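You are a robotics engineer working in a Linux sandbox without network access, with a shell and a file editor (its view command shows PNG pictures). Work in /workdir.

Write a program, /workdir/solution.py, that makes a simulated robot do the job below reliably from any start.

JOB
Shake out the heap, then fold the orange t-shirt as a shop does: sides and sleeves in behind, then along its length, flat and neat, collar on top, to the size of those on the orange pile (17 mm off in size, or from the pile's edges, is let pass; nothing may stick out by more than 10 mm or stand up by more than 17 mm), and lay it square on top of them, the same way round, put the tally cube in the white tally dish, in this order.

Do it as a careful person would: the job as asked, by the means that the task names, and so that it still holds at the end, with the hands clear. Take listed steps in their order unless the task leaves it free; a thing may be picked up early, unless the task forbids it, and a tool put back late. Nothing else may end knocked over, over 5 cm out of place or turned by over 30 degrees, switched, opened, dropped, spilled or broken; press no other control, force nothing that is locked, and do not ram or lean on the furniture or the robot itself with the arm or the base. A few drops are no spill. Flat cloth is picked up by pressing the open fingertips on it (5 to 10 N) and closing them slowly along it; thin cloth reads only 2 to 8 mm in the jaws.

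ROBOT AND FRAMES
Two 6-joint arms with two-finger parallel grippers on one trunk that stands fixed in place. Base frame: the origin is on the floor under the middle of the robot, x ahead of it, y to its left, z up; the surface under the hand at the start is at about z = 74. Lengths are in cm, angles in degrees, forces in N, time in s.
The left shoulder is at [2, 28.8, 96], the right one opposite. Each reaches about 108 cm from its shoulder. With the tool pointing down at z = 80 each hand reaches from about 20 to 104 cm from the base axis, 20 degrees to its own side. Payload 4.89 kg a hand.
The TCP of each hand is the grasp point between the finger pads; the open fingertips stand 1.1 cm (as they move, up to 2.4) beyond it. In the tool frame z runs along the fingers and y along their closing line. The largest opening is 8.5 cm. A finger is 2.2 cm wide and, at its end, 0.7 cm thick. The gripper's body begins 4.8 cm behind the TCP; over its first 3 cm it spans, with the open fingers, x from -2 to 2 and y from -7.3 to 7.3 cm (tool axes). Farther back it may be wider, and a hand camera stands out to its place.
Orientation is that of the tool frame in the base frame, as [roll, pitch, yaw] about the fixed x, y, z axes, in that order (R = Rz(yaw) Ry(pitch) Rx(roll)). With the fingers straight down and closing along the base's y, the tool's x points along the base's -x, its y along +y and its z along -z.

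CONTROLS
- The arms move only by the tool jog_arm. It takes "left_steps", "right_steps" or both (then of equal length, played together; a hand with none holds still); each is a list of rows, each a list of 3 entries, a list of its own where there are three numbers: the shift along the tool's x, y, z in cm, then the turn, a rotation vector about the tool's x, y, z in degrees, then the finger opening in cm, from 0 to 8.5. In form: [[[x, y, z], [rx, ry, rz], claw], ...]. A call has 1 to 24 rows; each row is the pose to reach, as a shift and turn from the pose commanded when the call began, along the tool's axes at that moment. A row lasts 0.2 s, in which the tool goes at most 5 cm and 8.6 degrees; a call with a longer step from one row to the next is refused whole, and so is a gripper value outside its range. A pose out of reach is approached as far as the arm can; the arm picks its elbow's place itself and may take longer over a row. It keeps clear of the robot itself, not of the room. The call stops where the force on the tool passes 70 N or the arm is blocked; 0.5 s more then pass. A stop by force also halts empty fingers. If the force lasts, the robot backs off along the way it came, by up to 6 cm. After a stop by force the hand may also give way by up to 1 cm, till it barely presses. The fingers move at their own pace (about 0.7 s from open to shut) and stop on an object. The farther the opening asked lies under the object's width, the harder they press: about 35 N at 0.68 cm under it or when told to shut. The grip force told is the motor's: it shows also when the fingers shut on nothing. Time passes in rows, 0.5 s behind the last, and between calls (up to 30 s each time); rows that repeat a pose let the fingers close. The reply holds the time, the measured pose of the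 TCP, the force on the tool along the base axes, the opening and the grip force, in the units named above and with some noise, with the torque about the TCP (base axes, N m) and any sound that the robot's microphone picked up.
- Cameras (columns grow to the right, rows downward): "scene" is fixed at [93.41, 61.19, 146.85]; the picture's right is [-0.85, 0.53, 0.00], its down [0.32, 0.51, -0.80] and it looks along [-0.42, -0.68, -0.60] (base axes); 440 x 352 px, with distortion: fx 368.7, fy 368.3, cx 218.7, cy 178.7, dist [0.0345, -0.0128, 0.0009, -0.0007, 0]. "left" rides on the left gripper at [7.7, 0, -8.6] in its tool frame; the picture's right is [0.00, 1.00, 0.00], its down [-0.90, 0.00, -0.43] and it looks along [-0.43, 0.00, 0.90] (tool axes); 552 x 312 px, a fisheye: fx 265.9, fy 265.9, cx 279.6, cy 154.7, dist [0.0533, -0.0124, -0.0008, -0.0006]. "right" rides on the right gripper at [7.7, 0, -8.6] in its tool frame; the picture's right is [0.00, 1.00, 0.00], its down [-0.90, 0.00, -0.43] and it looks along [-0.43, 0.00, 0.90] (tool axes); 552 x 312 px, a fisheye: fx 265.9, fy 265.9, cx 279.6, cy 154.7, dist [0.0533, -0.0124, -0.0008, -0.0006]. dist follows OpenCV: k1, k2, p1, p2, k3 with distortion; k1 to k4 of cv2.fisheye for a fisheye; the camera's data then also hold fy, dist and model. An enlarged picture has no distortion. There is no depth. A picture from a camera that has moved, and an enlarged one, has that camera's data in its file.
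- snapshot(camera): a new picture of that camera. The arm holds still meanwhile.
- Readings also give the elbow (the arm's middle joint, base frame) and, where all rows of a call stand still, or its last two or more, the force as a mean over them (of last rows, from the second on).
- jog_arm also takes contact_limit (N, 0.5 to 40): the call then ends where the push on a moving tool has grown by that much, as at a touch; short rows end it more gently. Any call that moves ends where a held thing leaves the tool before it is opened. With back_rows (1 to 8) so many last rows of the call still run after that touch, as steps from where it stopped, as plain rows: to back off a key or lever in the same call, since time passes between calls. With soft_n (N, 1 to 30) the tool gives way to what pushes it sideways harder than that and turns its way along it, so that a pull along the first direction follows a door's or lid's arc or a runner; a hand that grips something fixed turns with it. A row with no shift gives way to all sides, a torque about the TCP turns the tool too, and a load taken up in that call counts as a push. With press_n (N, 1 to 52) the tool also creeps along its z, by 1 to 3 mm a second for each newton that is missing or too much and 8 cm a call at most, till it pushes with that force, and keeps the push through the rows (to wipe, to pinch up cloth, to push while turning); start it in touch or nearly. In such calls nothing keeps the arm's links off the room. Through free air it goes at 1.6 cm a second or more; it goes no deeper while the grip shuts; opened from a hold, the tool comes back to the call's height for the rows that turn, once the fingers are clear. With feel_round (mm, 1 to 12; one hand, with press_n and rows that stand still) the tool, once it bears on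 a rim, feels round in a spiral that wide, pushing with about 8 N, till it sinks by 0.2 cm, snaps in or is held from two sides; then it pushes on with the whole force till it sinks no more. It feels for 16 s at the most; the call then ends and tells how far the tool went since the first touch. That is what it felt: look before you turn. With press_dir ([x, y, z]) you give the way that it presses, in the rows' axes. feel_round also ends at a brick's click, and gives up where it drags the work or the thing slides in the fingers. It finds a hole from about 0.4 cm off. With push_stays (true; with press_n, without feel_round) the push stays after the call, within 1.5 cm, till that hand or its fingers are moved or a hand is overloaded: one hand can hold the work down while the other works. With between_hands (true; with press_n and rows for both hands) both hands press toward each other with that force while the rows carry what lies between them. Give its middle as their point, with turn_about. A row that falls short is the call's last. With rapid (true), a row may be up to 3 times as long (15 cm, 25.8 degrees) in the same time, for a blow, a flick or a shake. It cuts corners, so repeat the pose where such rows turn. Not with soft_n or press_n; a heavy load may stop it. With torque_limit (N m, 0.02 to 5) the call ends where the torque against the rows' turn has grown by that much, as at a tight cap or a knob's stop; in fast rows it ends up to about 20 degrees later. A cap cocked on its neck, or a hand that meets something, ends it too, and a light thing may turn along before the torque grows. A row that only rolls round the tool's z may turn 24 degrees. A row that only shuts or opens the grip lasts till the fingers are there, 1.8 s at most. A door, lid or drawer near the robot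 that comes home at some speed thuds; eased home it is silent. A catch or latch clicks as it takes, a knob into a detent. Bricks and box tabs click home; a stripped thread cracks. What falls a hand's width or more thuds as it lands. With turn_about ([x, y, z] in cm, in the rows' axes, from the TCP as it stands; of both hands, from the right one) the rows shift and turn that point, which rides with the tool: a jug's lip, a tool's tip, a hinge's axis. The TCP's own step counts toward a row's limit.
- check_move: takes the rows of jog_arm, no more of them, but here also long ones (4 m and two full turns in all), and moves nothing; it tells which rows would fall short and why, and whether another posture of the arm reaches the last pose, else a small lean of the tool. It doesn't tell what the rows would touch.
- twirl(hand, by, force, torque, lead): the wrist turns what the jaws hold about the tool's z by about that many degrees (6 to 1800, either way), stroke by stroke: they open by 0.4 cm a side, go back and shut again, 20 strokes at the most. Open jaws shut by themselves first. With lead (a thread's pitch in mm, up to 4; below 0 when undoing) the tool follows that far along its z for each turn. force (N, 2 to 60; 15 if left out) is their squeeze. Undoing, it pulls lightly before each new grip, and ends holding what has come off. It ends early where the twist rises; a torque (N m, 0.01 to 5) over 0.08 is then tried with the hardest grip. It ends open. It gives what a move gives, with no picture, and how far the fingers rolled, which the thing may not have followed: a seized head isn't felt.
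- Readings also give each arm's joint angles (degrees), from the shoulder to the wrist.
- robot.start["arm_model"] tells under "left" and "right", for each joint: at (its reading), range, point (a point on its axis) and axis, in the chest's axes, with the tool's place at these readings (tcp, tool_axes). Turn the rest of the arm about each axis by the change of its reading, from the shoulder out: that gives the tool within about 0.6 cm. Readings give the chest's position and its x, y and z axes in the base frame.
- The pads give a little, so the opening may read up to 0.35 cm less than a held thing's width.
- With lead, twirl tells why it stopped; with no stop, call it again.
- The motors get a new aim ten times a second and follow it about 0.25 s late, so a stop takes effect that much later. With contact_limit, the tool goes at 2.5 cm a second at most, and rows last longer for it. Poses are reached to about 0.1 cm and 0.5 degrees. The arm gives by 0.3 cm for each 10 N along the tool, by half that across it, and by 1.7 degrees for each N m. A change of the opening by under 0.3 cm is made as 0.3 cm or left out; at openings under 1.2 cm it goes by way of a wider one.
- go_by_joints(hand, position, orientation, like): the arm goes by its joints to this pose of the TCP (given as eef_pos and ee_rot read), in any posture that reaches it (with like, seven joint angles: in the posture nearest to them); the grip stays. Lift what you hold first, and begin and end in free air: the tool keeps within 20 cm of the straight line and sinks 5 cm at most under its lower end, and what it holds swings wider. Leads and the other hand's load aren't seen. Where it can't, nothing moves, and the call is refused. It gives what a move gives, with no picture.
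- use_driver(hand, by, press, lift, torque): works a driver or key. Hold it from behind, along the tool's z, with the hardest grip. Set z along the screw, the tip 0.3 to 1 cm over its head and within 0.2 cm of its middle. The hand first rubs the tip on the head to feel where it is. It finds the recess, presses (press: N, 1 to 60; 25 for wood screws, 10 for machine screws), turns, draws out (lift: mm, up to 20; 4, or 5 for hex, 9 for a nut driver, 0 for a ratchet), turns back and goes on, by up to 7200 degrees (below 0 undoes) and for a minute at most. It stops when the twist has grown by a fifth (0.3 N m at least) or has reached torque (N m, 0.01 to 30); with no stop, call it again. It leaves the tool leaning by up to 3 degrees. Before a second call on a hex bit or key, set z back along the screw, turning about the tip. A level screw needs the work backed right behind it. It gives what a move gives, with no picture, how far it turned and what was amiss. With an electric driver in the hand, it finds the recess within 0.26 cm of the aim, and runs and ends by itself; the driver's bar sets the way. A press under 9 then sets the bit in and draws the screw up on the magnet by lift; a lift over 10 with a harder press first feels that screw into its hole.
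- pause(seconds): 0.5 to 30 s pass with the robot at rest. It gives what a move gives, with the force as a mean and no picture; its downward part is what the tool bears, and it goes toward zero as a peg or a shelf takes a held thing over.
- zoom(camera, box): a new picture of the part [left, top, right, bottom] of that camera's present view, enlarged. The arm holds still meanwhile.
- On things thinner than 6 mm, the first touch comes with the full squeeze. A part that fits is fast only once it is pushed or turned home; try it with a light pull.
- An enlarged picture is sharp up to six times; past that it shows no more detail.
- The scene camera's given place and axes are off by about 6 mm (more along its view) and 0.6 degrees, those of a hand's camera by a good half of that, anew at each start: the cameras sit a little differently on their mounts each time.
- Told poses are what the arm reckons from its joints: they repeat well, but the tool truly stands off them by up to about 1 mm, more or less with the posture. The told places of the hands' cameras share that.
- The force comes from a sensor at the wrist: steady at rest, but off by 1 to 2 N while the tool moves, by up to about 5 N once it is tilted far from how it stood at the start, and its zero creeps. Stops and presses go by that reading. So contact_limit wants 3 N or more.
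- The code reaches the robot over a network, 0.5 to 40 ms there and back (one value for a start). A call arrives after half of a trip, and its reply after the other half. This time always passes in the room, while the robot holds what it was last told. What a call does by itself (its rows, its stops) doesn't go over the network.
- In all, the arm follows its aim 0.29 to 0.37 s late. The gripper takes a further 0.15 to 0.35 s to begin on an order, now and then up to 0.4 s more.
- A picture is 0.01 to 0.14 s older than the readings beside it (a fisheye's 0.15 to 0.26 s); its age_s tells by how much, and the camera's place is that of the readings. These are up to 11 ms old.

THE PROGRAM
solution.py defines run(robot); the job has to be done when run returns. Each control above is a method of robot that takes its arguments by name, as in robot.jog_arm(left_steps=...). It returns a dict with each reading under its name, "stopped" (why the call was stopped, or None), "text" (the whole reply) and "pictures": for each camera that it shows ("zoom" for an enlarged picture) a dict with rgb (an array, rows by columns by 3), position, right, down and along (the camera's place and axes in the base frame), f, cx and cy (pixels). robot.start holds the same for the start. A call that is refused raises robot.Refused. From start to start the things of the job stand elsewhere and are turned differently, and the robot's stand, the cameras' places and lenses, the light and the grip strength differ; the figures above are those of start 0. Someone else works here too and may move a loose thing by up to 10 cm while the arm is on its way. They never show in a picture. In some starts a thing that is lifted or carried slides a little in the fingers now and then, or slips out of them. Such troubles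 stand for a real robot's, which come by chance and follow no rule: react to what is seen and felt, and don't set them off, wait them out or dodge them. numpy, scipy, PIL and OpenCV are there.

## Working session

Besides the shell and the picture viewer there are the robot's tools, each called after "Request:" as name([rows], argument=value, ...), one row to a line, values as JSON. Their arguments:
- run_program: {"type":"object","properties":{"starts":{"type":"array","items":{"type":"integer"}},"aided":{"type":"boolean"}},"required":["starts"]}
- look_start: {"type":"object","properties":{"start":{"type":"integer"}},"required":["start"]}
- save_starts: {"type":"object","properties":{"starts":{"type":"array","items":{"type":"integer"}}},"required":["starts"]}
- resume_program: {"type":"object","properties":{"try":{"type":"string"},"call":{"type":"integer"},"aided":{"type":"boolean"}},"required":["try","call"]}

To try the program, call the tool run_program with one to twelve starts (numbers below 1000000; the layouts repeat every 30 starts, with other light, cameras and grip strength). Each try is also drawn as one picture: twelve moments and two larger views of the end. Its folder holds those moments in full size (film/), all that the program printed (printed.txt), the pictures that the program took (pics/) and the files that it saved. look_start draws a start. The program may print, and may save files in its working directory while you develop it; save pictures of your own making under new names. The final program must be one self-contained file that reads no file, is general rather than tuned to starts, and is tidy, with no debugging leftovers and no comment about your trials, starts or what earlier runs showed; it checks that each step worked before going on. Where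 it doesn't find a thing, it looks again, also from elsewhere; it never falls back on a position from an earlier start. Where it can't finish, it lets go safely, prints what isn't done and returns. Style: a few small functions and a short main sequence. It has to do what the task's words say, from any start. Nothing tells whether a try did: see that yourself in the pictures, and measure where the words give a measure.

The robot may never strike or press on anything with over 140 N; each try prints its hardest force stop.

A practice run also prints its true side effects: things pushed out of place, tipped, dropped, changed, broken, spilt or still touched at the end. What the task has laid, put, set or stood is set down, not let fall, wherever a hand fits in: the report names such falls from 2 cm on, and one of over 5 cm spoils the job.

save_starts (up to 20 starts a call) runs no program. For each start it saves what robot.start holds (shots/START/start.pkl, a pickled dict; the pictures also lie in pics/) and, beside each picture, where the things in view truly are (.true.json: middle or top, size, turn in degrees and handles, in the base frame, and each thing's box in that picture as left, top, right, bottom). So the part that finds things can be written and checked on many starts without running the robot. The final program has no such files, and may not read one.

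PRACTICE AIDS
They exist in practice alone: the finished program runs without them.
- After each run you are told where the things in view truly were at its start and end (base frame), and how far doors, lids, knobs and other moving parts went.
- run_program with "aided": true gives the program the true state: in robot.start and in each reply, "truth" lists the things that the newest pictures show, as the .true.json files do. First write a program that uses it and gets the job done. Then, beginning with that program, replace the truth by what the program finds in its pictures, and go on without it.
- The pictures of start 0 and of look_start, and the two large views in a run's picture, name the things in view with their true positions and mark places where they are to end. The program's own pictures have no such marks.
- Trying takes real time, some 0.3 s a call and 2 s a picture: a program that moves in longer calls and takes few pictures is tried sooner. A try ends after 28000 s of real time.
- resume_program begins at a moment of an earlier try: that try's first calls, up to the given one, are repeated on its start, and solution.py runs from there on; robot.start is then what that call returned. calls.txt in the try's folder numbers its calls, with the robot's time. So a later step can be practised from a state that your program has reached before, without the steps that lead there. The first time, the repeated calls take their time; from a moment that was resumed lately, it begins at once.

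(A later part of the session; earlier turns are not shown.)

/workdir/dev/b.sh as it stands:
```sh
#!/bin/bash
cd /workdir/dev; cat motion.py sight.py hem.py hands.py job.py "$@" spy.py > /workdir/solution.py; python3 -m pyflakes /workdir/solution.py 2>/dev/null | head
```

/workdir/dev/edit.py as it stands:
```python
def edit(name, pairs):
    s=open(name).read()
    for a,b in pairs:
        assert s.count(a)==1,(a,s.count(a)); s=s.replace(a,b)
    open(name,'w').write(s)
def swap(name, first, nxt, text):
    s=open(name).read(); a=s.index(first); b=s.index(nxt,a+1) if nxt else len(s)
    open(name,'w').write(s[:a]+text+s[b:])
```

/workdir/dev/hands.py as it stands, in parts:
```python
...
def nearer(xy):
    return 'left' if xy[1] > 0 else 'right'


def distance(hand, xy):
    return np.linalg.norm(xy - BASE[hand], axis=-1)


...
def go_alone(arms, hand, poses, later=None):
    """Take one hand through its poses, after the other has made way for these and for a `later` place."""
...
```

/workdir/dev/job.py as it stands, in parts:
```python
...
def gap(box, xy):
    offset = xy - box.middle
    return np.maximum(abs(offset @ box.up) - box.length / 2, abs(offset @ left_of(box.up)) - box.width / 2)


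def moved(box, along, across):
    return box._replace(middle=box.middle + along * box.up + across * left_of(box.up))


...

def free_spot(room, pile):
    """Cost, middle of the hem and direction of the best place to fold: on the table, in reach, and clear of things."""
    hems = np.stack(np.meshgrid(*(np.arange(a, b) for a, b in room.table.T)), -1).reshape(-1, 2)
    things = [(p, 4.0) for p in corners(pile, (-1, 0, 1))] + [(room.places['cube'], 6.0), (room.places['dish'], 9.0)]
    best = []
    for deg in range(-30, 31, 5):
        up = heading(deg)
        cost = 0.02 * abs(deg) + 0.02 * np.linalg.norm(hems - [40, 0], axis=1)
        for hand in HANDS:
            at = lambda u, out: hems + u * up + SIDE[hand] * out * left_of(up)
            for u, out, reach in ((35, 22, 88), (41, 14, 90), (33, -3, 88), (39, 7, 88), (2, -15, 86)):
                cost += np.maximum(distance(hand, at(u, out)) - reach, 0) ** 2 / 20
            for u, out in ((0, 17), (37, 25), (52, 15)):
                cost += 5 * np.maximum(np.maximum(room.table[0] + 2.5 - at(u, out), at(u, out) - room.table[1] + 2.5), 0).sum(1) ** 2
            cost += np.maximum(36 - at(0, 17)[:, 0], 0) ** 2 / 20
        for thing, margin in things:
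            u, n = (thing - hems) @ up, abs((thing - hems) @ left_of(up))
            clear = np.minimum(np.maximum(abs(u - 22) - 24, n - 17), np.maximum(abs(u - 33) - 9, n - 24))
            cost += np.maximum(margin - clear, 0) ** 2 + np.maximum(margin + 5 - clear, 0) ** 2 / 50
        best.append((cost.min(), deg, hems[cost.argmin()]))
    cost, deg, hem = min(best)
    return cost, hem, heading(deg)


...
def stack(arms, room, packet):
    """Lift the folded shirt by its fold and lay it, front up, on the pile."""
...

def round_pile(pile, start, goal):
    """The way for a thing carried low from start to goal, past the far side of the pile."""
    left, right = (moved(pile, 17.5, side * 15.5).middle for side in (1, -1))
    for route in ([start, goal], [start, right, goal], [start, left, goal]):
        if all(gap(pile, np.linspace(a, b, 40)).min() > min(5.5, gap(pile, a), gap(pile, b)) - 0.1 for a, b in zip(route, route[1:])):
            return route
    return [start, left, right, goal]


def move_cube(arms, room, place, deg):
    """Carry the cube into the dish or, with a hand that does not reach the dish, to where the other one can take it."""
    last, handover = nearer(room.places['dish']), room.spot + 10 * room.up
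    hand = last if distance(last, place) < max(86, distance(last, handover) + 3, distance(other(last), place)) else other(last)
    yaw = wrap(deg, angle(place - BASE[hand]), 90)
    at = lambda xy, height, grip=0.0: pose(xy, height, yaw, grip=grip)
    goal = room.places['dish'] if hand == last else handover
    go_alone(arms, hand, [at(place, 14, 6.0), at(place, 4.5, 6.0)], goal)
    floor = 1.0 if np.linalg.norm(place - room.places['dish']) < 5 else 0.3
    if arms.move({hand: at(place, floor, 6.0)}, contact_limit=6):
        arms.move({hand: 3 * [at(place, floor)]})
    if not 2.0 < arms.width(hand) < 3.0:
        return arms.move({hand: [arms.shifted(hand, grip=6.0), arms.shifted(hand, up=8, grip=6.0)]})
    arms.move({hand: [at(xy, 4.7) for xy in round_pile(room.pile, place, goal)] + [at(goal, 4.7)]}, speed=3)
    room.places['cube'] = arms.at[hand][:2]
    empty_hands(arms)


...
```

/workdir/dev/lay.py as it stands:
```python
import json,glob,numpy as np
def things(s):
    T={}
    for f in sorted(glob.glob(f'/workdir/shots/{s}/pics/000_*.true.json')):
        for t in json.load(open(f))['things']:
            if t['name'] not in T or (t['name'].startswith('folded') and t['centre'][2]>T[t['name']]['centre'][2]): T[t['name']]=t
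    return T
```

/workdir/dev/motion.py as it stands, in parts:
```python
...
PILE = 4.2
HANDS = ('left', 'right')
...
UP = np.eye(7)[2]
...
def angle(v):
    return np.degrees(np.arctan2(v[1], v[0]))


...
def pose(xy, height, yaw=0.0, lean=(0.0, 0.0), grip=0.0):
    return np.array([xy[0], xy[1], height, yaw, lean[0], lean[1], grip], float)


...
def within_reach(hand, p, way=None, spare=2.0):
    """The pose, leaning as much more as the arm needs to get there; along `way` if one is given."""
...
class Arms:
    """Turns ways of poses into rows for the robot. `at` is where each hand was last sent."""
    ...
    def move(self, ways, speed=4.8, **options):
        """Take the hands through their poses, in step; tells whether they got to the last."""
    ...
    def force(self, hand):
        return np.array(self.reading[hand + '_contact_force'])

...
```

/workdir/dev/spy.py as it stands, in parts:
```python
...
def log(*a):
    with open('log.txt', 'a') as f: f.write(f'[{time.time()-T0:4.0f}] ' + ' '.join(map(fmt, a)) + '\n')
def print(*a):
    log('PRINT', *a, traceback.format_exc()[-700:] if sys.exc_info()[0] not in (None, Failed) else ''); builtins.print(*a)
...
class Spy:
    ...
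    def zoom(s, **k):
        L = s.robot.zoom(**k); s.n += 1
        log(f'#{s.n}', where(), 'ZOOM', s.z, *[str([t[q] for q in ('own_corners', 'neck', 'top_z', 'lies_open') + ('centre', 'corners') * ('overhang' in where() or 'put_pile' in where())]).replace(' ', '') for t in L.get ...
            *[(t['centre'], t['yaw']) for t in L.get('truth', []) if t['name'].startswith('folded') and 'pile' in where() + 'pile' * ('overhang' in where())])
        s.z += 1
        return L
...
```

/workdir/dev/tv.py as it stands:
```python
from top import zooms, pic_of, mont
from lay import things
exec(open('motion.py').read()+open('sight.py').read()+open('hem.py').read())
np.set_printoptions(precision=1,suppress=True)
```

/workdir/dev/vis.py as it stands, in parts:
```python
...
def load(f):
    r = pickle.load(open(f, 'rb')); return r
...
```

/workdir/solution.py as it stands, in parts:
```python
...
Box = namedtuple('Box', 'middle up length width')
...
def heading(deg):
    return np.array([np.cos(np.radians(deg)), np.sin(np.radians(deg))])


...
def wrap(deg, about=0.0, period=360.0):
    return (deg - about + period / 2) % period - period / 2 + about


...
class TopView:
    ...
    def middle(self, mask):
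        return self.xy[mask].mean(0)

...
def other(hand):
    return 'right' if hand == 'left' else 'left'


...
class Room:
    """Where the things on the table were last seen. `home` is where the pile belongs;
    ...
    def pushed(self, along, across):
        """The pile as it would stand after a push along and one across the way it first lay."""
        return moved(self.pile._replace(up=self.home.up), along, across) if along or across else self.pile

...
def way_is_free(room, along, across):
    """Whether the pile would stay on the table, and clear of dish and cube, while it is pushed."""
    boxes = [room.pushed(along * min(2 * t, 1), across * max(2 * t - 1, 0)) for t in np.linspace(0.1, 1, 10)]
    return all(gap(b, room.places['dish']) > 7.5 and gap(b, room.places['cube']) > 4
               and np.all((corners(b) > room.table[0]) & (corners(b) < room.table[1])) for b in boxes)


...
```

View /workdir/m.png

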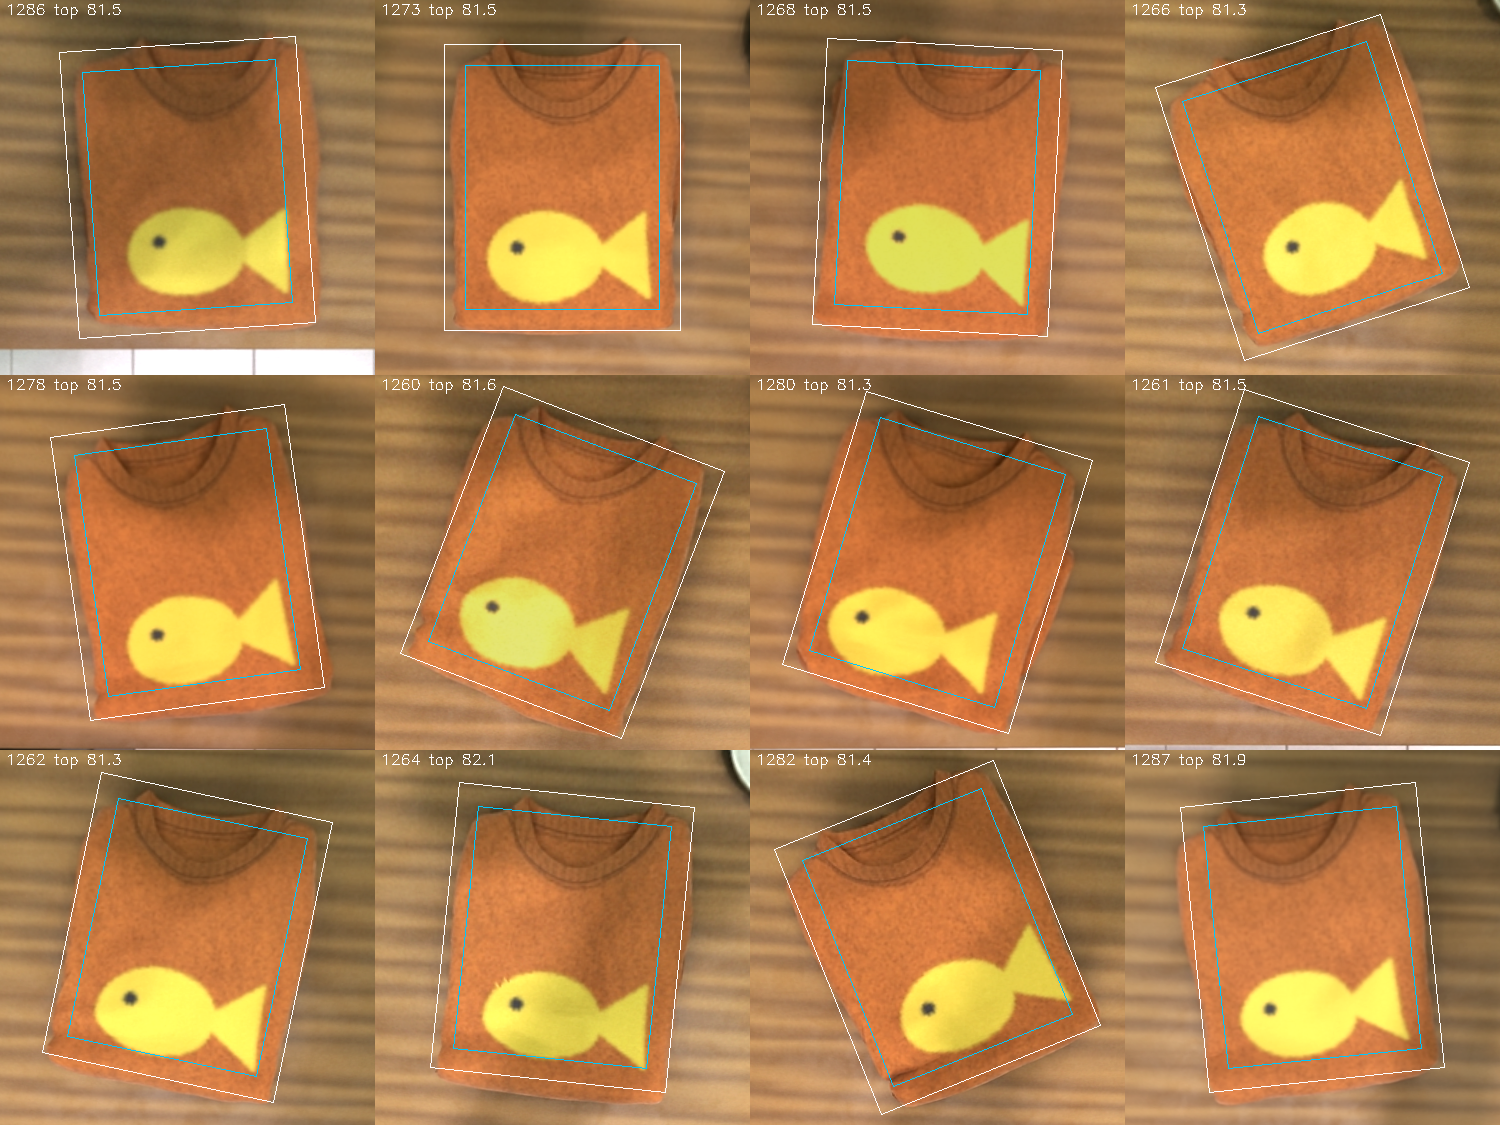

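```bash
cd /workdir/runs/033_start1273; n=$(grep -n "overhang" log.txt | head -1 | cut -d: -f1); tail -n +$n log.txt | cut -c8-330 | head -60; ls film
```

```text
#127 overhang t 288.6 l [38.1, 33.4, 25.0, -44.8, 0.3, -0.1] F[0.7, -0.8, -0.2] w4.03 r [68.4, -6.9, 31.9, -0.1, 0.1, -0.3] F[-0.2, 0.1, 0.3] w8.52 
#128 overhang ZOOM 22 [[[68.2,-4.5,78.9],[67.7,-12.8,78.7],[62.9,-13.0,80.4],[61.9,-3.2,79.7]],[71.2,-7.4,78.3],81.5,0.28,[59.3,-7.1,79.5],[[49.7,1.5,79.6],[49.9,-15.0,80.7],[71.2,-15.3,79.1],[70.3,1.5,78.2]]] ([60.8, -7.0, 77.1] -91.0) ([61.6, -7.1, 75.0] -94.0)
  = fit_box [60.43, -7.0] [1.0, -0.04] 23.17 17.62
  = overhang 1.27
#129 put_pile_back/push_pile/push t 293.1 l [42.7, 41.4, 25.0, -44.8, -0.2, 0.1] F[0.3, -0.6, -0.5] w4.03 r [60.1, -19.8, 4.0, 89.4, 0.3, 18.3] F[0.3, -0.3, -0.2] w8.52 
#130 put_pile_back/push_pile/push t 295.2 r [62.7, 3.4, -0.5, 89.3, 0.1, 18.0] F[0.9, -0.7, 0.6] w8.52 
#131 put_pile_back/push_pile/push t 296.7 r [62.2, -1.6, 14.0, 89.3, 0.3, 18.2] F[0.4, -0.3, -0.3] w8.52 
#132 put_pile_back/push_pile/see_pile t 301.0 l [70.5, 12.4, 32.0, -0.4, 0.2, 0.2] F[0.4, -0.1, -0.2] w8.52 r [50.6, -25.5, 25.0, 45.1, 0.0, -0.0] F[0.5, 0.3, -0.2] w4.01 
#133 put_pile_back/push_pile/see_pile ZOOM 23 [[[69.4,16.0,78.8],[69.5,7.6,78.6],[64.7,7.1,80.4],[63.0,16.9,79.7]],[72.7,13.3,78.3],81.5,0.27,[60.7,12.8,79.5],[[51.1,21.5,79.3],[51.8,4.3,80.7],[73.1,5.4,79.1],[71.2,22.1,78.2]]] ([62.2, 13.0, 77.1] -88.0) ([63.1, 13.3, 75.0] -89.0)
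  = fit_box [61.88, 13.05] [1.0, 0.02] 23.6 17.84
#134 put_pile_back/push_pile/push t 304.2 l [46.8, 13.3, 4.1, -0.4, 17.8, -0.2] F[1.8, -0.4, 0.3] w8.52 r [50.5, -25.6, 25.0, 45.1, 0.1, -0.1] F[0.1, 0.7, 0.3] w4.01 
#135 put_pile_back/push_pile/push t 305.9 l [60.0, 12.5, -0.5, -0.5, 17.7, -0.4] F[-0.5, -1.0, 1.5] w8.52 
#136 put_pile_back/push_pile/push t 307.4 l [55.0, 12.8, 14.1, -0.4, 18.0, -0.4] F[1.1, -0.7, 0.2] w8.52 
#137 put_pile_back/push_pile/see_pile t 310.3 l [79.2, 12.5, 32.0, -0.1, -0.0, -0.0] F[0.6, -0.3, -0.1] w8.52 r [55.0, -25.5, 25.0, 45.1, 0.0, -0.0] F[0.1, 0.3, -0.3] w4.01 
#138 put_pile_back/push_pile/see_pile ZOOM 24 [[[78.6,15.1,78.8],[78.6,6.7,78.6],[73.7,6.3,80.4],[72.3,16.2,79.7]],[81.9,12.3,78.3],81.5,0.28,[69.9,12.2,79.5],[[60.6,21.1,79.3],[60.7,3.9,80.7],[82.1,4.4,79.1],[80.7,21.1,78.2]]] ([71.4, 12.2, 77.1] -90.0) ([72.2, 12.3, 75.0] -92.0)
  = fit_box [71.1, 12.33] [1.0, -0.01] 23.63 17.9
#139 tally/overhang t 312.1 l [78.8, 12.3, 32.0, -0.1, -0.0, -0.0] F[0.4, -0.6, -0.3] w8.52 r [55.0, -25.6, 25.0, 44.6, -0.0, 0.0] F[-0.3, -0.2, -0.1] w4.01 
#140 tally/overhang ZOOM 25 [[[78.6,15.1,78.8],[78.6,6.7,78.6],[73.7,6.3,80.4],[72.3,16.2,79.7]],[81.9,12.3,78.3],81.5,0.28,[69.9,12.2,79.5],[[60.6,21.1,79.3],[60.7,3.9,80.7],[82.1,4.4,79.1],[80.7,21.1,78.2]]] ([71.4, 12.2, 77.1] -90.0) ([72.2, 12.3, 75.0] -92.0)
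  = fit_box [71.1, 12.38] [1.0, -0.01] 23.32 17.61
  = overhang 1.02
#141 tally/tally/see_dish t 316.5 l [54.8, 26.9, 25.0, -44.8, -0.1, -0.4] F[0.7, -0.6, -0.3] w4.03 r [86.4, -10.9, 20.0, 0.1, 0.1, 0.1] F[-0.1, 0.2, -0.3] w8.52 
#142 tally/tally/see_dish ZOOM 26 [[[78.6,15.1,78.8],[78.6,6.7,78.6],[73.7,6.3,80.4],[72.3,16.2,79.7]],[81.9,12.3,78.3],81.5,0.28]
  = find_dish [84.2, -9.0] 5.5
#143 tally/tally/see_cube t 322.2 l [69.8, 79.2, 17.5, -6.4, -0.2, 0.1] F[0.3, -0.8, -0.1] w8.52 r [38.1, -11.2, 25.1, 45.2, -0.1, -0.0] F[-0.1, 0.3, -0.2] w4.01 
#144 tally/tally/see_cube t 323.6 l [72.2, 87.9, 16.2, -0.0, -0.2, 0.3] F[0.3, -0.5, -0.6] w8.52 r [38.0, -11.1, 25.0, 44.7, -0.1, 0.0] F[0.2, 0.7, -0.6] w4.01 
#145 tally/tally/see_cube ZOOM 27 [[[78.6,15.1,78.8],[78.6,6.7,78.6],[73.7,6.3,80.4],[72.3,16.2,79.7]],[81.9,12.3,78.3],81.5,0.28]
  = find_cube [63.96, 88.2] 9.46
#146 tally/tally/move_cube t 325.8 l [64.0, 88.1, 4.5, 9.6, -0.0, -0.3] F[0.4, -0.6, -0.4] w6.05 r [38.8, -14.9, 25.0, 45.1, 0.3, 0.0] F[-0.4, 0.4, 0.3] w4.01 
#147 tally/tally/move_cube t 328.1 l [64.0, 88.1, 0.3, 9.6, -0.1, -0.2] F[0.3, -0.2, 0.2] w6.05 
#148 tally/tally/move_cube t 330.1 l [64.0, 88.1, 0.3, 9.6, -0.1, -0.2] F[0.1, 0.1, 0.0] w2.52 
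#149 tally/tally/move_cube t 335.6 l [59.0, 22.9, 4.8, 9.6, 0.0, -0.1] F[0.3, 0.0, -0.7] w2.47 
#150 tally/tally/move_cube t 336.5 l [59.0, 23.0, 4.8, 9.6, -0.1, -0.2] F[0.6, -0.1, -0.5] w2.47 
#151 tally/tally/move_cube/empty_hands t 339.2 l [59.0, 23.0, 0.5, 9.6, 0.0, -0.2] F[0.9, -0.5, 1.0] w2.47 STOP stopped in row 2 (left hand): the force on the tool changed by as much as was asked; the commanded pose now lies on the row's line, as far along as the tool got
#152 tally/tally/move_cube/empty_hands t 340.8 l [59.0, 23.0, 0.6, 9.6, 0.0, -0.2] F[0.6, -0.1, -0.2] w3.67 
#153 tally/tally/move_cube/empty_hands t 342.1 l [58.9, 23.0, 10.5, 9.6, 0.0, -0.2] F[0.5, -0.4, -0.5] w3.72 
#154 tally/tally/see_dish t 346.8 l [55.0, 26.9, 25.0, -45.1, 0.1, -0.1] F[0.4, 0.2, -0.4] w4.01 r [86.3, -11.2, 19.9, -0.0, -0.2, 0.2] F[0.0, 0.3, 0.7] w8.52 
#155 tally/tally/see_dish ZOOM 28 [[[78.6,15.1,78.8],[78.6,6.7,78.6],[73.8,6.3,80.4],[72.3,16.2,79.7]],[81.9,12.3,78.3],81.5,0.27]
  = find_dish [84.15, -9.05] 5.5
#156 tally/tally/see_cube t 351.3 l [66.4, 23.0, 16.0, -0.0, -0.2, 0.2] F[0.2, -0.5, -0.2] w8.52 r [46.5, -14.9, 24.9, 44.9, 0.1, -0.1] F[0.1, 0.8, 0.2] w4.03 
#157 tally/tally/see_cube ZOOM 29 [[[78.6,15.1,78.8],[78.6,6.7,78.6],[73.8,6.3,80.4],[72.3,16.2,79.7]],[81.9,12.3,78.3],81.5,0.27]
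  = find_cube [58.96, 22.95] 9.46
#158 tally/tally/move_cube t 356.4 l [38.9, 60.0, 24.9, -44.7, 0.3, -0.1] F[0.4, -1.0, -0.3] w4.03 r [58.8, 23.0, 4.6, 9.5, -0.1, -0.2] F[-0.3, 0.0, 0.2] w6.05 
#159 tally/tally/move_cube t 358.8 r [58.9, 22.9, 0.4, 9.5, 0.0, -0.2] F[-1.2, 0.4, 1.2] w6.05 
#160 tally/tally/move_cube t 360.7 r [58.9, 23.0, 0.4, 9.4, 0.3, 0.1] F[0.2, -0.3, 0.6] w2.52 
#161 tally/tally/move_cube t 366.2 r [85.6, -7.1, 4.8, 9.7, 0.6, 0.4] F[0.2, 0.5, -0.2] w2.52 
#162 tally/tally/move_cube t 367.4 r [84.1, -9.0, 4.7, 9.7, -0.1, -0.0] F[-0.1, 0.8, 0.1] w2.52 
#163 tally/tally/move_cube/empty_hands t 369.9 r [84.1, -9.0, 1.0, 9.7, -0.1, -0.0] F[-0.4, 0.8, 1.2] w2.52 STOP stopped in row 2 (right hand): the force on the tool changed by as much as was asked; the commanded pose now lies on the row's line, as far along as the tool got
#164 tally/tally/move_cube/empty_hands t 371.4 r [84.1, -9.0, 1.1, 9.7, -0.1, -0.0] F[-0.6, 0.1, 0.1] w3.72 
#165 tally/tally/move_cube/empty_hands t 372.8 r [84.2, -9.0, 11.1, 9.7, 0.0, -0.0] F[-0.3, 0.3, -0.1] w3.72 
#166 tally/tally/see_dish t 376.8 l [55.0, 29.0, 25.0, -45.2, -0.1, 0.0] F[0.1, -0.4, -0.3] w4.03 r [86.2, -11.2, 20.0, 0.0, 0.1, -0.0] F[-0.1, 0.5, 0.0] w8.52 
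#167 tally/tally/see_dish ZOOM 30 [[[78.7,9.7,80.2],[78.7,4.7,78.6],[73.8,4.9,80.5],[72.8,12.8,81.2]],[81.1,8.0,79.6],82.9,0.24]
  = find_dish [84.1, -8.95] 5.5
#168 tally/tally/see_cube t 378.6 l [55.0, 27.5, 25.0, -44.8, 0.2, -0.1] F[0.3, -0.1, -0.3] w4.03 r [88.1, -10.5, 16.0, -0.1, 0.1, -0.0] F[0.1, 0.3, 0.6] w8.52 
#169 tally/tally/see_cube ZOOM 31 [[[78.7,9.7,80.2],[78.7,4.7,78.6],[73.8,4.9,80.5],[72.8,12.8,81.2]],[81.1,8.0,79.6],82.9,0.24]
  = find_cube [84.63, -8.85] 10.3
#170  t 379.7 l [55.0, 27.5, 25.0, -44.8, 0.2, -0.1] F[0.4, -0.1, -0.1] w4.03 r [88.1, -10.5, 25.0, -0.0, 5.2, 1.9] F[0.0, 0.1, -0.8] w8.52 
00_0s.png
01_26s.png
02_62s.png
03_84s.png
04_101s.png
05_121s.png
06_155s.png
07_190s.png
08_229s.png
09_271s.png
10_339s.png
11_380s.png
```

View /workdir/runs/033_start1273/film.png

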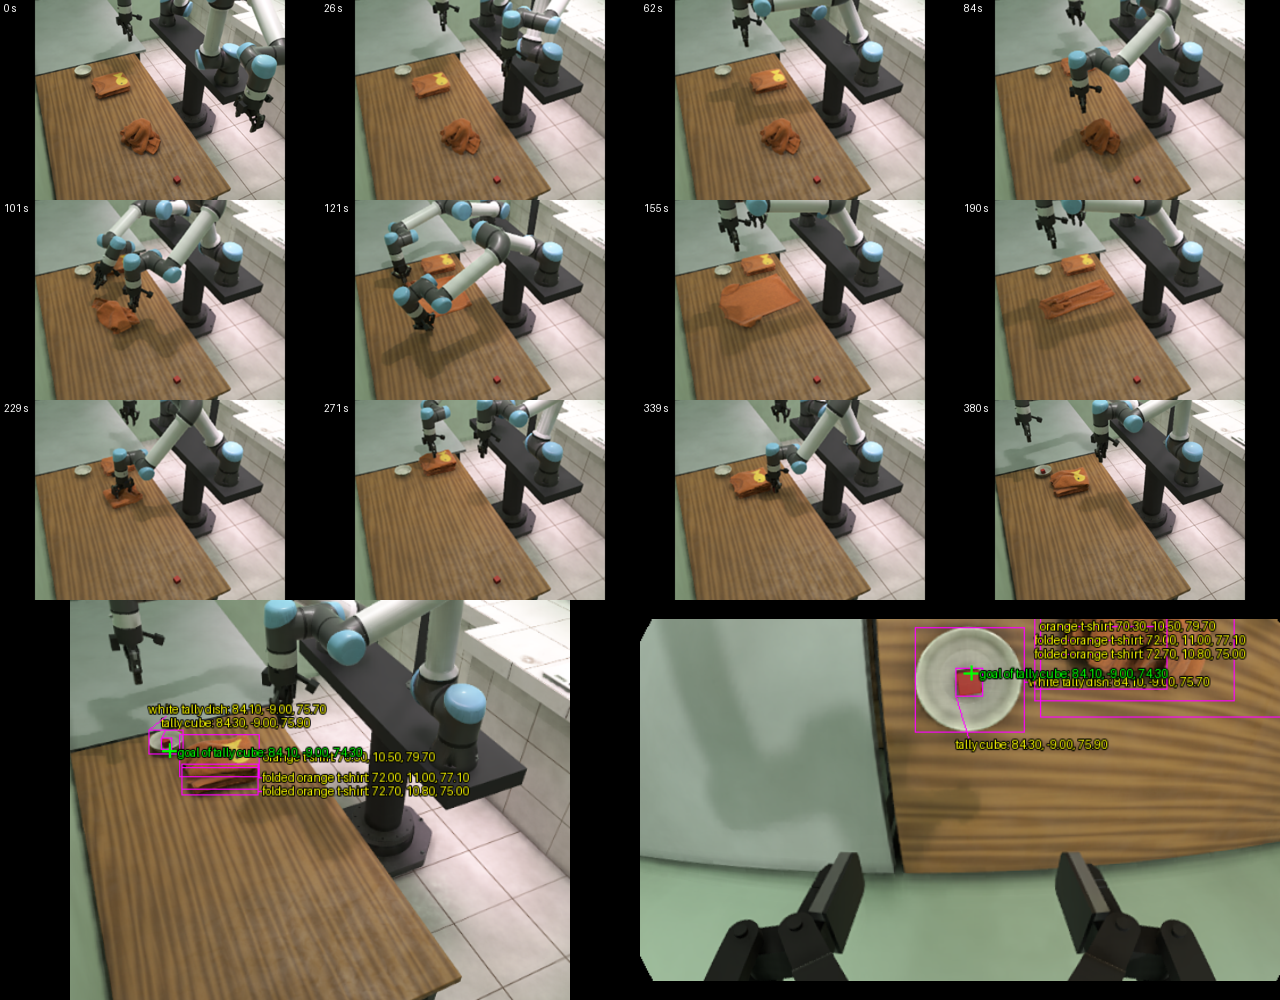

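```bash
cd /workdir/dev; cat > dist.py <<'E'
import re,sys,glob,numpy as np
for run in sys.argv[1:]:
  o=[]
  for d in sorted(glob.glob(f'/workdir/runs/{run}_start*')):
    T=[eval(m.group(1)) for l in open(d+'/log.txt') if 'tally' in l for m in [re.search(r'ZOOM \d+ (\[\S*\])',l)] if m]
    slips=sum('left the tool' in l and 'move_cube' in l for l in open(d+'/log.txt'))
    if len(T)>1: o.append(f"{d.split('start')[1]}:{np.abs(np.array(T[-1][0]+[T[-1][1]])-np.array(T[0][0]+[T[0][1]])).max():.1f}"+'s'*slips)
  print(run,*o)
E
python3 dist.py 021 031 032 033; cat plan_test.py | head -40; python3 -c "
import pickle;t=pickle.load(open('tables.pkl','rb'));print(type(t),len(t),list(t.items())[:2] if isinstance(t,dict) else t[:2])"
```

```text
021 10:0.0 13:0.5 15:0.0 16:0.0 17:0.0 21:0.0 23:0.0 24:0.0 28:0.0s 3:0.0s 9:0.0
031 1200:0.0 1205:0.0 1206:0.0 1207:0.0 1208:0.0 1213:0.0 1217:0.0 1218:0.0 1220:0.0 1226:0.0 1228:0.0ss 1229:0.0
032 1243:0.0 1247:0.0 1250:0.0 1256:0.0 1258:0.0 1259:0.0 1273:0.7
033 1260:0.0 1261:0.0 1262:0.0 1264:0.0 1266:0.0 1268:0.0 1273:5.4 1278:0.0 1280:0.0 1282:0.0 1286:0.0 1287:0.0
exec(open('tv.py').read()); exec(open('hands.py').read()+open('job.py').read())
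import pickle,time
R=pickle.load(open('tables.pkl','rb'))
for s in range(30):
    T=things(s); c=lambda n: np.array((T[n].get('centre') or T[n]['top'])[:2])
    r=Room.__new__(Room); p=T['folded orange t-shirt']
    pile=Box(c('folded orange t-shirt'),heading(wrap(p['yaw']+90,0,180)),21.4,17.4); r.places=dict(cube=c('tally cube'),dish=c('white tally dish'))
    e=max(20,(pile.middle[0]+r.places['cube'][0])/2-16.5); ym=(pile.middle[1]+r.places['cube'][1])/2-9
    r.table=R.get(s,np.array([[e,ym-59.5],[e+67,ym+59.5]]))
    t=time.time()
    shifts = [(0, 0)] + [(a, b) for a in (0, -10) for b in (-10, -15, -20) if way_is_free(r, pile, a, b)]
    F={q:free_spot(r,moved(pile,*q)) for q in shifts}; b=min(shifts,key=lambda q:F[q][0]+6*np.count_nonzero(q))
    print(s,*[f'{q[0]},{q[1]}:{F[q][0]:.0f}' for q in shifts],'->',b,F[b][1],round(angle(F[b][2])),shift_into_reach(moved(pile,*b),Box(0,0,22.3,18.3)),len(round_pile(pile,F[b][1]+12*F[b][2],r.places['dish'])))
<class 'dict'> 29 [(0, array([[ 39.1, -83.5],
       [106.6,  36.8]])), (1, array([[ 54.1, -68.5],
       [119.5,  50.3]]))]
```

```bash
cd /workdir/dev; cat > /tmp/e.py <<'E'
from edit import *
swap('job.py', 'def round_pile(', 'def move_cube(', '''def hindrance(room, hand, xy, clear=7.0):
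    """How bad places are for a hand that is low: near the pile, near the table's edge, or too near or far for the arm."""
    edge = np.minimum(xy - room.table[0], room.table[1] - xy).min(-1)
    return sum(np.maximum(lack, 0) ** 2 for lack in (clear - gap(room.pile, xy), clear - 2 - edge, (abs(distance(hand, xy) - 60) - 26) / 3))


def low_route(room, hand, start, goal):
    """The way for the cube, which is carried low so that it cannot fall far: straight, or round some corners of the pile."""
    ring = [moved(room.pile, 18 * a, 16 * b).middle for a, b in 2 * ((1, 1), (1, -1), (-1, -1), (-1, 1))]
    routes = [[start, *ring[first:first + count][::turn], goal] for first in range(4) for count in range(4) for turn in (1, -1)]
    cost = lambda a, b: np.linalg.norm(b - a) * (0.1 + hindrance(room, hand, np.linspace(a, b, 40)).mean())
    return min(routes, key=lambda route: sum(map(cost, route, route[1:])))


def handover_place(room):
    places = places_on(room.table)
    cost = sum(hindrance(room, h, places, 11.0) for h in HANDS) + np.linalg.norm(places - room.spot - 10 * room.up, axis=1) / 100
    return places[cost.argmin()]


''')
edit('job.py', [
("nearer(room.places['dish']), room.spot + 10 * room.up", "nearer(room.places['dish']), handover_place(room)"),
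("round_pile(room.pile, place, goal)", "low_route(room, hand, place, goal)"),
("""    hems = np.stack(np.meshgrid(*(np.arange(a, b) for a, b in room.table.T)), -1).reshape(-1, 2)
""", """    hems = places_on(room.table)
"""),
("def free_spot(room, pile):", """def places_on(table):
    return np.stack(np.meshgrid(*(np.arange(a, b) for a, b in table.T)), -1).reshape(-1, 2)


def free_spot(room, pile):"""),
])
E
PYTHONPATH=. python3 /tmp/e.py; ./b.sh
```

```text
(no output)
```

```bash
cd /workdir/dev; cat tv.py | head -20; cat > rt.py <<'E'
import runpy,pickle,json,time,numpy as np
g=runpy.run_path('/workdir/solution.py'); globals().update({k:v for k,v in g.items() if not k.startswith('__')})
np.set_printoptions(precision=0,suppress=True,linewidth=200)
R=pickle.load(open('tables.pkl','rb'))
for s in range(30):
    T={}
    import glob
    for f in glob.glob(f'/workdir/shots/{s}/pics/*.true.json'):
        for t in json.load(open(f))['things']:
            if t['name']=='folded orange t-shirt' and t['centre'][2]<76: continue
            T[t['name']]=t
    try:
        c=lambda n: np.array((T[n].get('centre') or T[n]['top'])[:2]); p=T['folded orange t-shirt']
        r=Room(None); r.pile=r.home=Box(c('folded orange t-shirt'),heading(wrap(p['yaw']+90,0,180)),21.5,17.5); r.places=dict(cube=c('tally cube'),dish=c('white tally dish'))
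    except KeyError as e: print(s,'missing',e); continue
    e=max(20,(r.pile.middle[0]+r.places['cube'][0])/2-16.5); ym=(r.pile.middle[1]+r.places['cube'][1])/2-9
    r.table=R.get(s,np.array([[e,ym-59.5],[e+67,ym+59.5]]))
    shifts = [(0, 0)] + [(a, b) for a in (0, -10) for b in (-10, -15, -20) if way_is_free(r, a, b)]
    b=min(shifts,key=lambda q:free_spot(r,r.pushed(*q))[0]+6*np.count_nonzero(q)); _,r.spot,r.up=free_spot(r,r.pushed(*b))
    place=r.places['cube']; out=[]; t=time.time()
    for k in range(2):
        last,handover=nearer(r.places['dish']),handover_place(r)
        hand = last if distance(last, place) < max(86, distance(last, handover) + 3, distance(other(last), place)) else other(last)
        goal=r.places['dish'] if hand==last else handover
        rt=low_route(r,hand,place,goal); P=np.vstack([np.linspace(a,b,60) for a,b in zip(rt,rt[1:])])
        edge=np.minimum(P-r.table[0],r.table[1]-P).min()
        out.append(f'{hand[0]} {np.array(rt[1:]).ravel()} gap {gap(r.pile,P).min():.1f} d {distance(hand,P).min():.0f}-{distance(hand,P).max():.0f} e {edge:.0f}')
        place=goal
        if hand==last: break
    print(s,*out,f'{time.time()-t:.2f}',sep=' | ')
E
python3 rt.py
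```

```text
from top import zooms, pic_of, mont
from lay import things
exec(open('motion.py').read()+open('sight.py').read()+open('hem.py').read())
np.set_printoptions(precision=1,suppress=True)Traceback (most recent call last):
  File "/workdir/dev/rt.py", line 30, in <module>
    print(s,*out,f'{time.time()-t:.2f}',sep=' | ')
    ~~~~~^^^^^^^^^^^^^^^^^^^^^^^^^^^^^^^^^^^^^^^^^
TypeError: print() got an unexpected keyword argument 'sep'
```

```bash
cd /workdir/dev; sed -i "s/if not k.startswith('__')}/if not k.startswith('__') and k not in ('print','time')}/" rt.py; python3 rt.py
```

```text
0 | r [ 87. -40.  78. -71.] gap 7.2 d 75-86 e 12 | 0.01
1 | l [66.  2.] gap 23.6 d 65-72 e 12 | r [ 93. -24.  84. -54.  96. -49.] gap 7.2 d 74-91 e 12 | 0.02
2 | l [66.  0.] gap 29.8 d 64-73 e 10 | r [ 94. -28.  88. -59.  97. -49.] gap 7.2 d 74-91 e 9 | 0.02
3 | l [58.  2.] gap 33.2 d 56-66 e 10 | r [ 78. -23.  87. -54.] gap 7.2 d 68-82 e 13 | 0.02
4 | r [ 81. -46.  78. -79.] gap 7.2 d 68-81 e 13 | 0.01
5 | l [50.  4.] gap 25.6 d 39-58 e 15 | r [ 60. -13.  72. -48.] gap 7.2 d 61-66 e 16 | 0.02
6 | l [43.  8.] gap 25.7 d 29-50 e 12 | r [ 53.  -8.  64. -38.  59. -50.] gap 7.2 d 54-62 e 14 | 0.02
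7 | l [48. 13.] gap 30.4 d 35-50 e 10 | r [ 67. -13.  66. -46.] gap 7.3 d 60-69 e 12 | 0.02
8 | l [53. 22.] gap 11.7 d 47-56 e 13 | r [ 76.  15.  73. -17.  80. -15.] gap 7.2 d 71-90 e 13 | 0.02
9 | l [48. 15.] gap 27.6 d 45-50 e 10 | r [ 79. -14.  76. -46.] gap 7.3 d 70-78 e 12 | 0.02
10 | l [58. -0.] gap 38.4 d 56-67 e 10 | r [ 83. -34.  88. -59.] gap 7.3 d 67-84 e 13 | 0.02
11 | l [57.  3.] gap 33.8 d 55-64 e 15 | r [ 69. -21.  78. -52.  78. -62.] gap 7.2 d 66-75 e 11 | 0.02
12 | l [58.  0.] gap 32.3 d 55-66 e 12 | r [ 83. -28.  88. -58.] gap 7.3 d 67-84 e 10 | 0.02
13 | l [54. 28. 54. -4. 59. -8.] gap 7.2 d 49-74 e 9 | r [84. -9.] gap 11.2 d 63-85 e 11 | 0.02
14 | l [58.  1.] gap 30.6 d 58-67 e 11 | r [ 80. -25.  84. -59.] gap 7.3 d 68-80 e 9 | 0.02
15 | l [58.  0.] gap 39.5 d 54-66 e 11 | r [ 83. -28.  88. -60.  88. -68.] gap 7.2 d 67-86 e 11 | 0.02
16 | l [63.  7.] gap 29.9 d 63-67 e 13 | r [ 88. -13.  92. -45.  90. -51.] gap 7.2 d 76-87 e 13 | 0.03
17 | l [44. 25.] gap 20.5 d 38-43 e 13 | r [ 80.  -2.  72. -33.] gap 7.2 d 67-84 e 11 | 0.02
18 | l [43.  1.] gap 26.7 d 31-55 e 15 | r [ 52. -18.  63. -47.] gap 7.3 d 52-58 e 16 | 0.02
19 | r [ 72. -39.  75. -71.  72. -80.] gap 7.2 d 63-76 e 9 | 0.01
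20 | l [66.  0.] gap 30.5 d 64-73 e 12 | r [ 93. -32.  84. -62.  95. -50.] gap 7.2 d 74-90 e 6 | 0.02
21 | l [63.  3.] gap 29.5 d 62-69 e 13 | r [ 84. -17.  91. -50.] gap 7.2 d 73-86 e 13 | 0.02
22 | r [ 83. -70.] gap 7.6 d 67-82 e 13 | 0.01
23 | l [58.  2.] gap 28.4 d 53-65 e 12 | r [ 80. -21.  86. -48.] gap 7.3 d 68-80 e 13 | 0.02
24 | r [ 88. -42.  81. -78.] gap 7.3 d 75-83 e 11 | 0.01
25 | l [53. 17.] gap 21.8 d 49-54 e 14 | r [ 70.   3.  81. -23.] gap 7.3 d 76-78 e 14 | 0.03
26 | r [ 64. -93.] gap 8.9 d 39-77 e 8 | 0.01
27 | l [62.  1.] gap 33.7 d 60-69 e 10 | r [ 55. -26.  59. -58.  87. -62.] gap 7.2 d 51-83 e 6 | 0.02
28 | l [48. 15.] gap 32.2 d 37-50 e 11 | r [ 63. -10.  66. -48.] gap 7.2 d 60-71 e 10 | 0.02
29 | l [48. 14.] gap 24.0 d 43-50 e 13 | r [ 62.   2.  74. -28.  67. -44.] gap 7.2 d 61-71 e 9 | 0.02
```

```bash
cd /workdir/dev; for s in 1264 1287; do grep -n -E "stack/let_go|stack/pat|overhang" ../runs/033_start$s/log.txt | cut -c1-150 | head -14; done; sed -n '98,112p' ../runs/033_start1264/calls.txt | cut -c1-150
```

```text
124:[2107] #102 stack/let_go t 227.5 l [55.0, -31.2, 6.3, -92.2, 4.4, -15.2] F[0.7, -0.2, 0.2] w3.0 r [54.2, -45.1, 6.4, 87.6, 5.4, 14.7] F[1.2, 0.2, 
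125:[2119] #103 stack/let_go t 228.8 l [51.1, -27.6, 13.2, -92.2, 4.5, -15.3] F[0.6, -0.6, 0.0] w3.0 r [50.1, -48.6, 13.5, 87.5, 5.6, 14.7] F[0.5, 0.1
126:[2127] #104 stack/pat t 234.0 l [45.1, 9.9, 24.9, -44.8, 0.1, -0.1] F[0.3, -0.8, 0.0] w4.01 r [65.1, -40.6, 8.3, -1.2, -0.2, -0.1] F[-0.1, 0.0, -0
127:[2139] #105 stack/pat t 235.9 r [65.1, -40.7, 8.3, -1.2, -0.1, -0.1] F[-0.3, 0.0, -0.9] w8.52 
128:[2154] #106 stack/pat t 238.1 r [65.2, -36.1, 8.3, -1.2, -0.1, -0.1] F[0.3, 0.0, -0.8] w8.52 
129:[2171] #107 stack/pat t 240.6 r [60.6, -40.6, 8.3, -1.2, -0.1, -0.1] F[-0.2, 0.1, -1.1] w8.52 
130:[2186] #108 stack/pat t 242.8 r [60.7, -36.0, 8.3, -1.2, -0.2, -0.1] F[0.3, -0.2, -1.1] w8.52 
131:[2201] #109 stack/pat t 245.2 r [56.2, -40.5, 8.3, -1.2, -0.1, -0.2] F[0.0, -0.1, -0.8] w8.52 
132:[2218] #110 stack/pat t 247.5 r [56.2, -35.9, 8.3, -1.2, -0.1, -0.1] F[-0.1, -0.1, -1.1] w8.52 
133:[2221] #111 stack/pat t 248.5 r [56.3, -35.9, 16.3, -1.2, -0.1, -0.1] F[-0.1, -0.1, -1.4] w8.52 
134:[2226] #112 overhang t 251.2 l [38.1, 10.1, 24.9, -44.8, 0.1, -0.1] F[0.3, -0.7, 0.0] w4.01 r [71.0, -38.3, 32.0, -0.1, -0.1, -0.2] F[0.0, -0.2, -
135:[2228] #113 overhang ZOOM 20 [[[69.8,-35.2,78.7],[68.4,-44.0,78.7],[64.3,-45.1,80.4],[64.8,-36.0,78.8]],[73.4,-39.6,78.3],82.0,0.28,[61.3,-38.7,79
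137:[2228]   = overhang 1.53
144:[2292] #119 tally/overhang t 266.9 l [48.6, 10.0, 24.9, -45.2, 0.0, 0.0] F[-0.2, -0.7, 0.1] w4.03 r [68.6, -59.7, 32.0, -0.0, 0.5, 0.0] F[-0.1, -0
133:[2260] #111 stack/let_go t 240.5 l [63.8, -24.9, 6.3, -80.1, 7.6, -14.0] F[1.4, -0.2, -0.1] w3.04 r [66.3, -39.3, 6.3, 100.4, 2.5, 15.8] F[1.1, -0
134:[2276] #112 stack/let_go t 241.8 l [59.3, -22.3, 13.3, -80.1, 7.7, -14.1] F[1.3, -0.4, -0.5] w3.04 r [63.0, -43.5, 13.3, 100.3, 2.6, 15.8] F[1.4, 
135:[2286] #113 stack/pat t 246.8 l [54.9, 10.0, 25.0, -45.1, 0.0, 0.0] F[0.5, -0.2, -0.5] w4.05 r [75.8, -32.3, 8.3, 11.3, -0.0, 0.0] F[0.1, -0.1, -0
136:[2302] #114 stack/pat t 248.7 r [75.9, -32.3, 8.2, 11.3, -0.0, 0.0] F[0.3, -0.5, -1.2] w8.51 
137:[2314] #115 stack/pat t 250.9 r [75.0, -27.8, 8.3, 11.3, 0.1, 0.0] F[0.3, -0.9, -0.2] w8.51 
138:[2329] #116 stack/pat t 253.3 r [71.5, -33.2, 8.2, 11.3, -0.0, 0.0] F[0.3, -0.4, -0.5] w8.51 
139:[2344] #117 stack/pat t 255.6 r [70.5, -28.7, 8.2, 11.3, -0.0, 0.0] F[0.6, -0.8, -1.1] w8.51 
140:[2357] #118 stack/pat t 258.0 r [67.0, -34.1, 8.2, 11.3, 0.1, 0.0] F[0.8, -0.2, -0.8] w8.51 
141:[2374] #119 stack/pat t 260.3 r [66.2, -29.6, 8.2, 11.3, -0.0, 0.0] F[0.3, -0.3, -0.8] w8.51 
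142:[2377] #120 stack/pat t 261.3 r [66.2, -29.6, 16.2, 11.3, 0.1, 0.0] F[0.4, -0.3, -1.1] w8.51 
143:[2381] #121 overhang t 263.9 l [46.2, 10.0, 25.0, -45.1, 0.0, 0.0] F[0.6, -0.1, 0.0] w4.05 r [81.1, -30.5, 32.0, 0.4, 0.2, -0.1] F[-0.2, -0.2, -0.
144:[2383] #122 overhang ZOOM 20 [[[77.9,-26.2,78.4],[80.0,-33.6,78.7],[78.7,-36.1,79.9],[72.3,-28.1,79.6]],[83.6,-28.6,78.3],81.9,0.29,[71.7,-30.9,79
146:[2383]   = overhang 1.57
153:[2426] #128 tally/overhang t 277.2 l [55.0, 9.9, 25.0, -45.2, 0.0, 0.0] F[0.4, 0.2, -0.1] w4.05 r [81.8, -39.3, 32.0, -0.1, -0.1, 0.3] F[0.1, -0.1
98 209.8 s zoom
99 213.3 s jog_arm
100 214.4 s jog_arm
101 217.5 s jog_arm
102 219.9 s jog_arm
103 222.8 s jog_arm
104 226.1 s jog_arm
105 227.5 s jog_arm
106 228.8 s jog_arm
107 234.0 s jog_arm
108 235.9 s jog_arm
109 238.1 s jog_arm
110 240.6 s jog_arm
111 242.8 s jog_arm
112 245.2 s jog_arm
```

```bash
cd /workdir/dev; cat > exp.py <<'E'


def run(robot):
    arms = Arms(robot)
    def state(tag):
        L = robot.robot.zoom(camera='scene', box=[100, 40, 300, 200])
        t = [t for t in L['truth'] if t['name'] == 'orange t-shirt'][0]
        log(tag, t['top_z'], t['centre'], t['neck'])
        return L['truth']
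    T = state('laid')
    slabs = sorted([t for t in T if t['name'].startswith('folded')], key=lambda t: -t['centre'][2])
    t = [t for t in T if t['name'] == 'orange t-shirt'][0]
    box = Box(np.array(slabs[0]['centre'][:2]), heading(slabs[0]['yaw'] + 90), 21.5, 17.5) if slabs else Box(np.array([63.2, -38.4]), heading(-1), 21.5, 17.5)
    def side_view():
        go_alone(arms, 'left', [pose(box.middle + [0, 24], 16, 90, (0, -40), 8.5)] + 3 * [pose(box.middle + [0, 24], 6, 90, (0, -72), 8.5)])
        robot.zoom(camera='left', box=[180, 0, 380, 110])
        arms.move({'left': pose(box.middle + [0, 35], 22, 45, (0, 0), 8.5)})
    side_view()
    def press(spots, yaw=0, depth=0.0):
        first = True
        for u, n in spots:
            p = within_reach('right', pose(moved(box, u, n).middle, PILE - depth, angle(box.up) + yaw, grip=8.5))
            if first: go_alone(arms, 'right', [p + UP * 10, p + UP * 4]); first = False
            arms.move({'right': [p + UP * 4, p + UP * 2.5, p, p]}, speed=2); f = arms.force('right')[2]
            arms.move({'right': p + UP * 4.5}, speed=2)
            state(f'{u},{n} F{f}')
    press([(u, n) for u in (2, -2.5, -7) for n in (-2.3, 2.3)])
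    side_view()
    press([(u, n) for u in (6, -9.5) for n in (-2.3, 2.3)] + [(u, 0) for u in (4, 0, -4.7, -9)])
    press([(-4, 0), (1, 0), (-4, 7.5), (-4, -7.5)], 90)
    side_view()
E
./b.sh exp.py
```

```text
(no output)
```

Request:
resume_program(try="033_start1264", call=106, aided=true)

```text
start 1264: the program ran to its end; ended at 342 s after 70 calls; force stops 0; side effects: child tee pile was pushed out of place; picture: runs/034_start1264/film.png
truly, at the start (base frame, cm): orange t-shirt middle [63.0, -21.9, 77.2], its own corners (two of the hem, then the upper outer ends) [[70.7, -23.9, 74.1], [63.6, -22.4, 74.1], [61.5, -10.9, 74.1], [65.8, -30.9, 74.1]], the middle of its top edge [55.8, -17.1, 74.5], 21% lying open; tally cube middle [55.5, 13.4, 75.2], turned 95.0 degrees; white tally dish top [78.3, -78.9, 74.3], turned 1.0 degrees; folded orange t-shirt middle [61.9, -59.9, 77.1], turned -95.0 degrees; folded orange t-shirt middle [62.9, -60.1, 75.0], turned -98.0 degrees
truly, at the end (base frame, cm): orange t-shirt middle [61.3, -38.8, 79.3], its own corners (two of the hem, then the upper outer ends) [[69.8, -35.3, 78.6], [68.4, -44.2, 78.5], [64.4, -45.2, 80.1], [64.8, -36.0, 78.7]], the middle of its top edge [73.6, -39.8, 78.3], 29% lying open; tally cube middle [56.1, 12.8, 75.2], turned 100.0 degrees; white tally dish top [78.3, -78.9, 74.3], turned 1.0 degrees; folded orange t-shirt middle [63.4, -38.3, 77.1], turned -92.0 degrees; folded orange t-shirt middle [64.4, -38.4, 75.0], turned -94.0 degrees
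```

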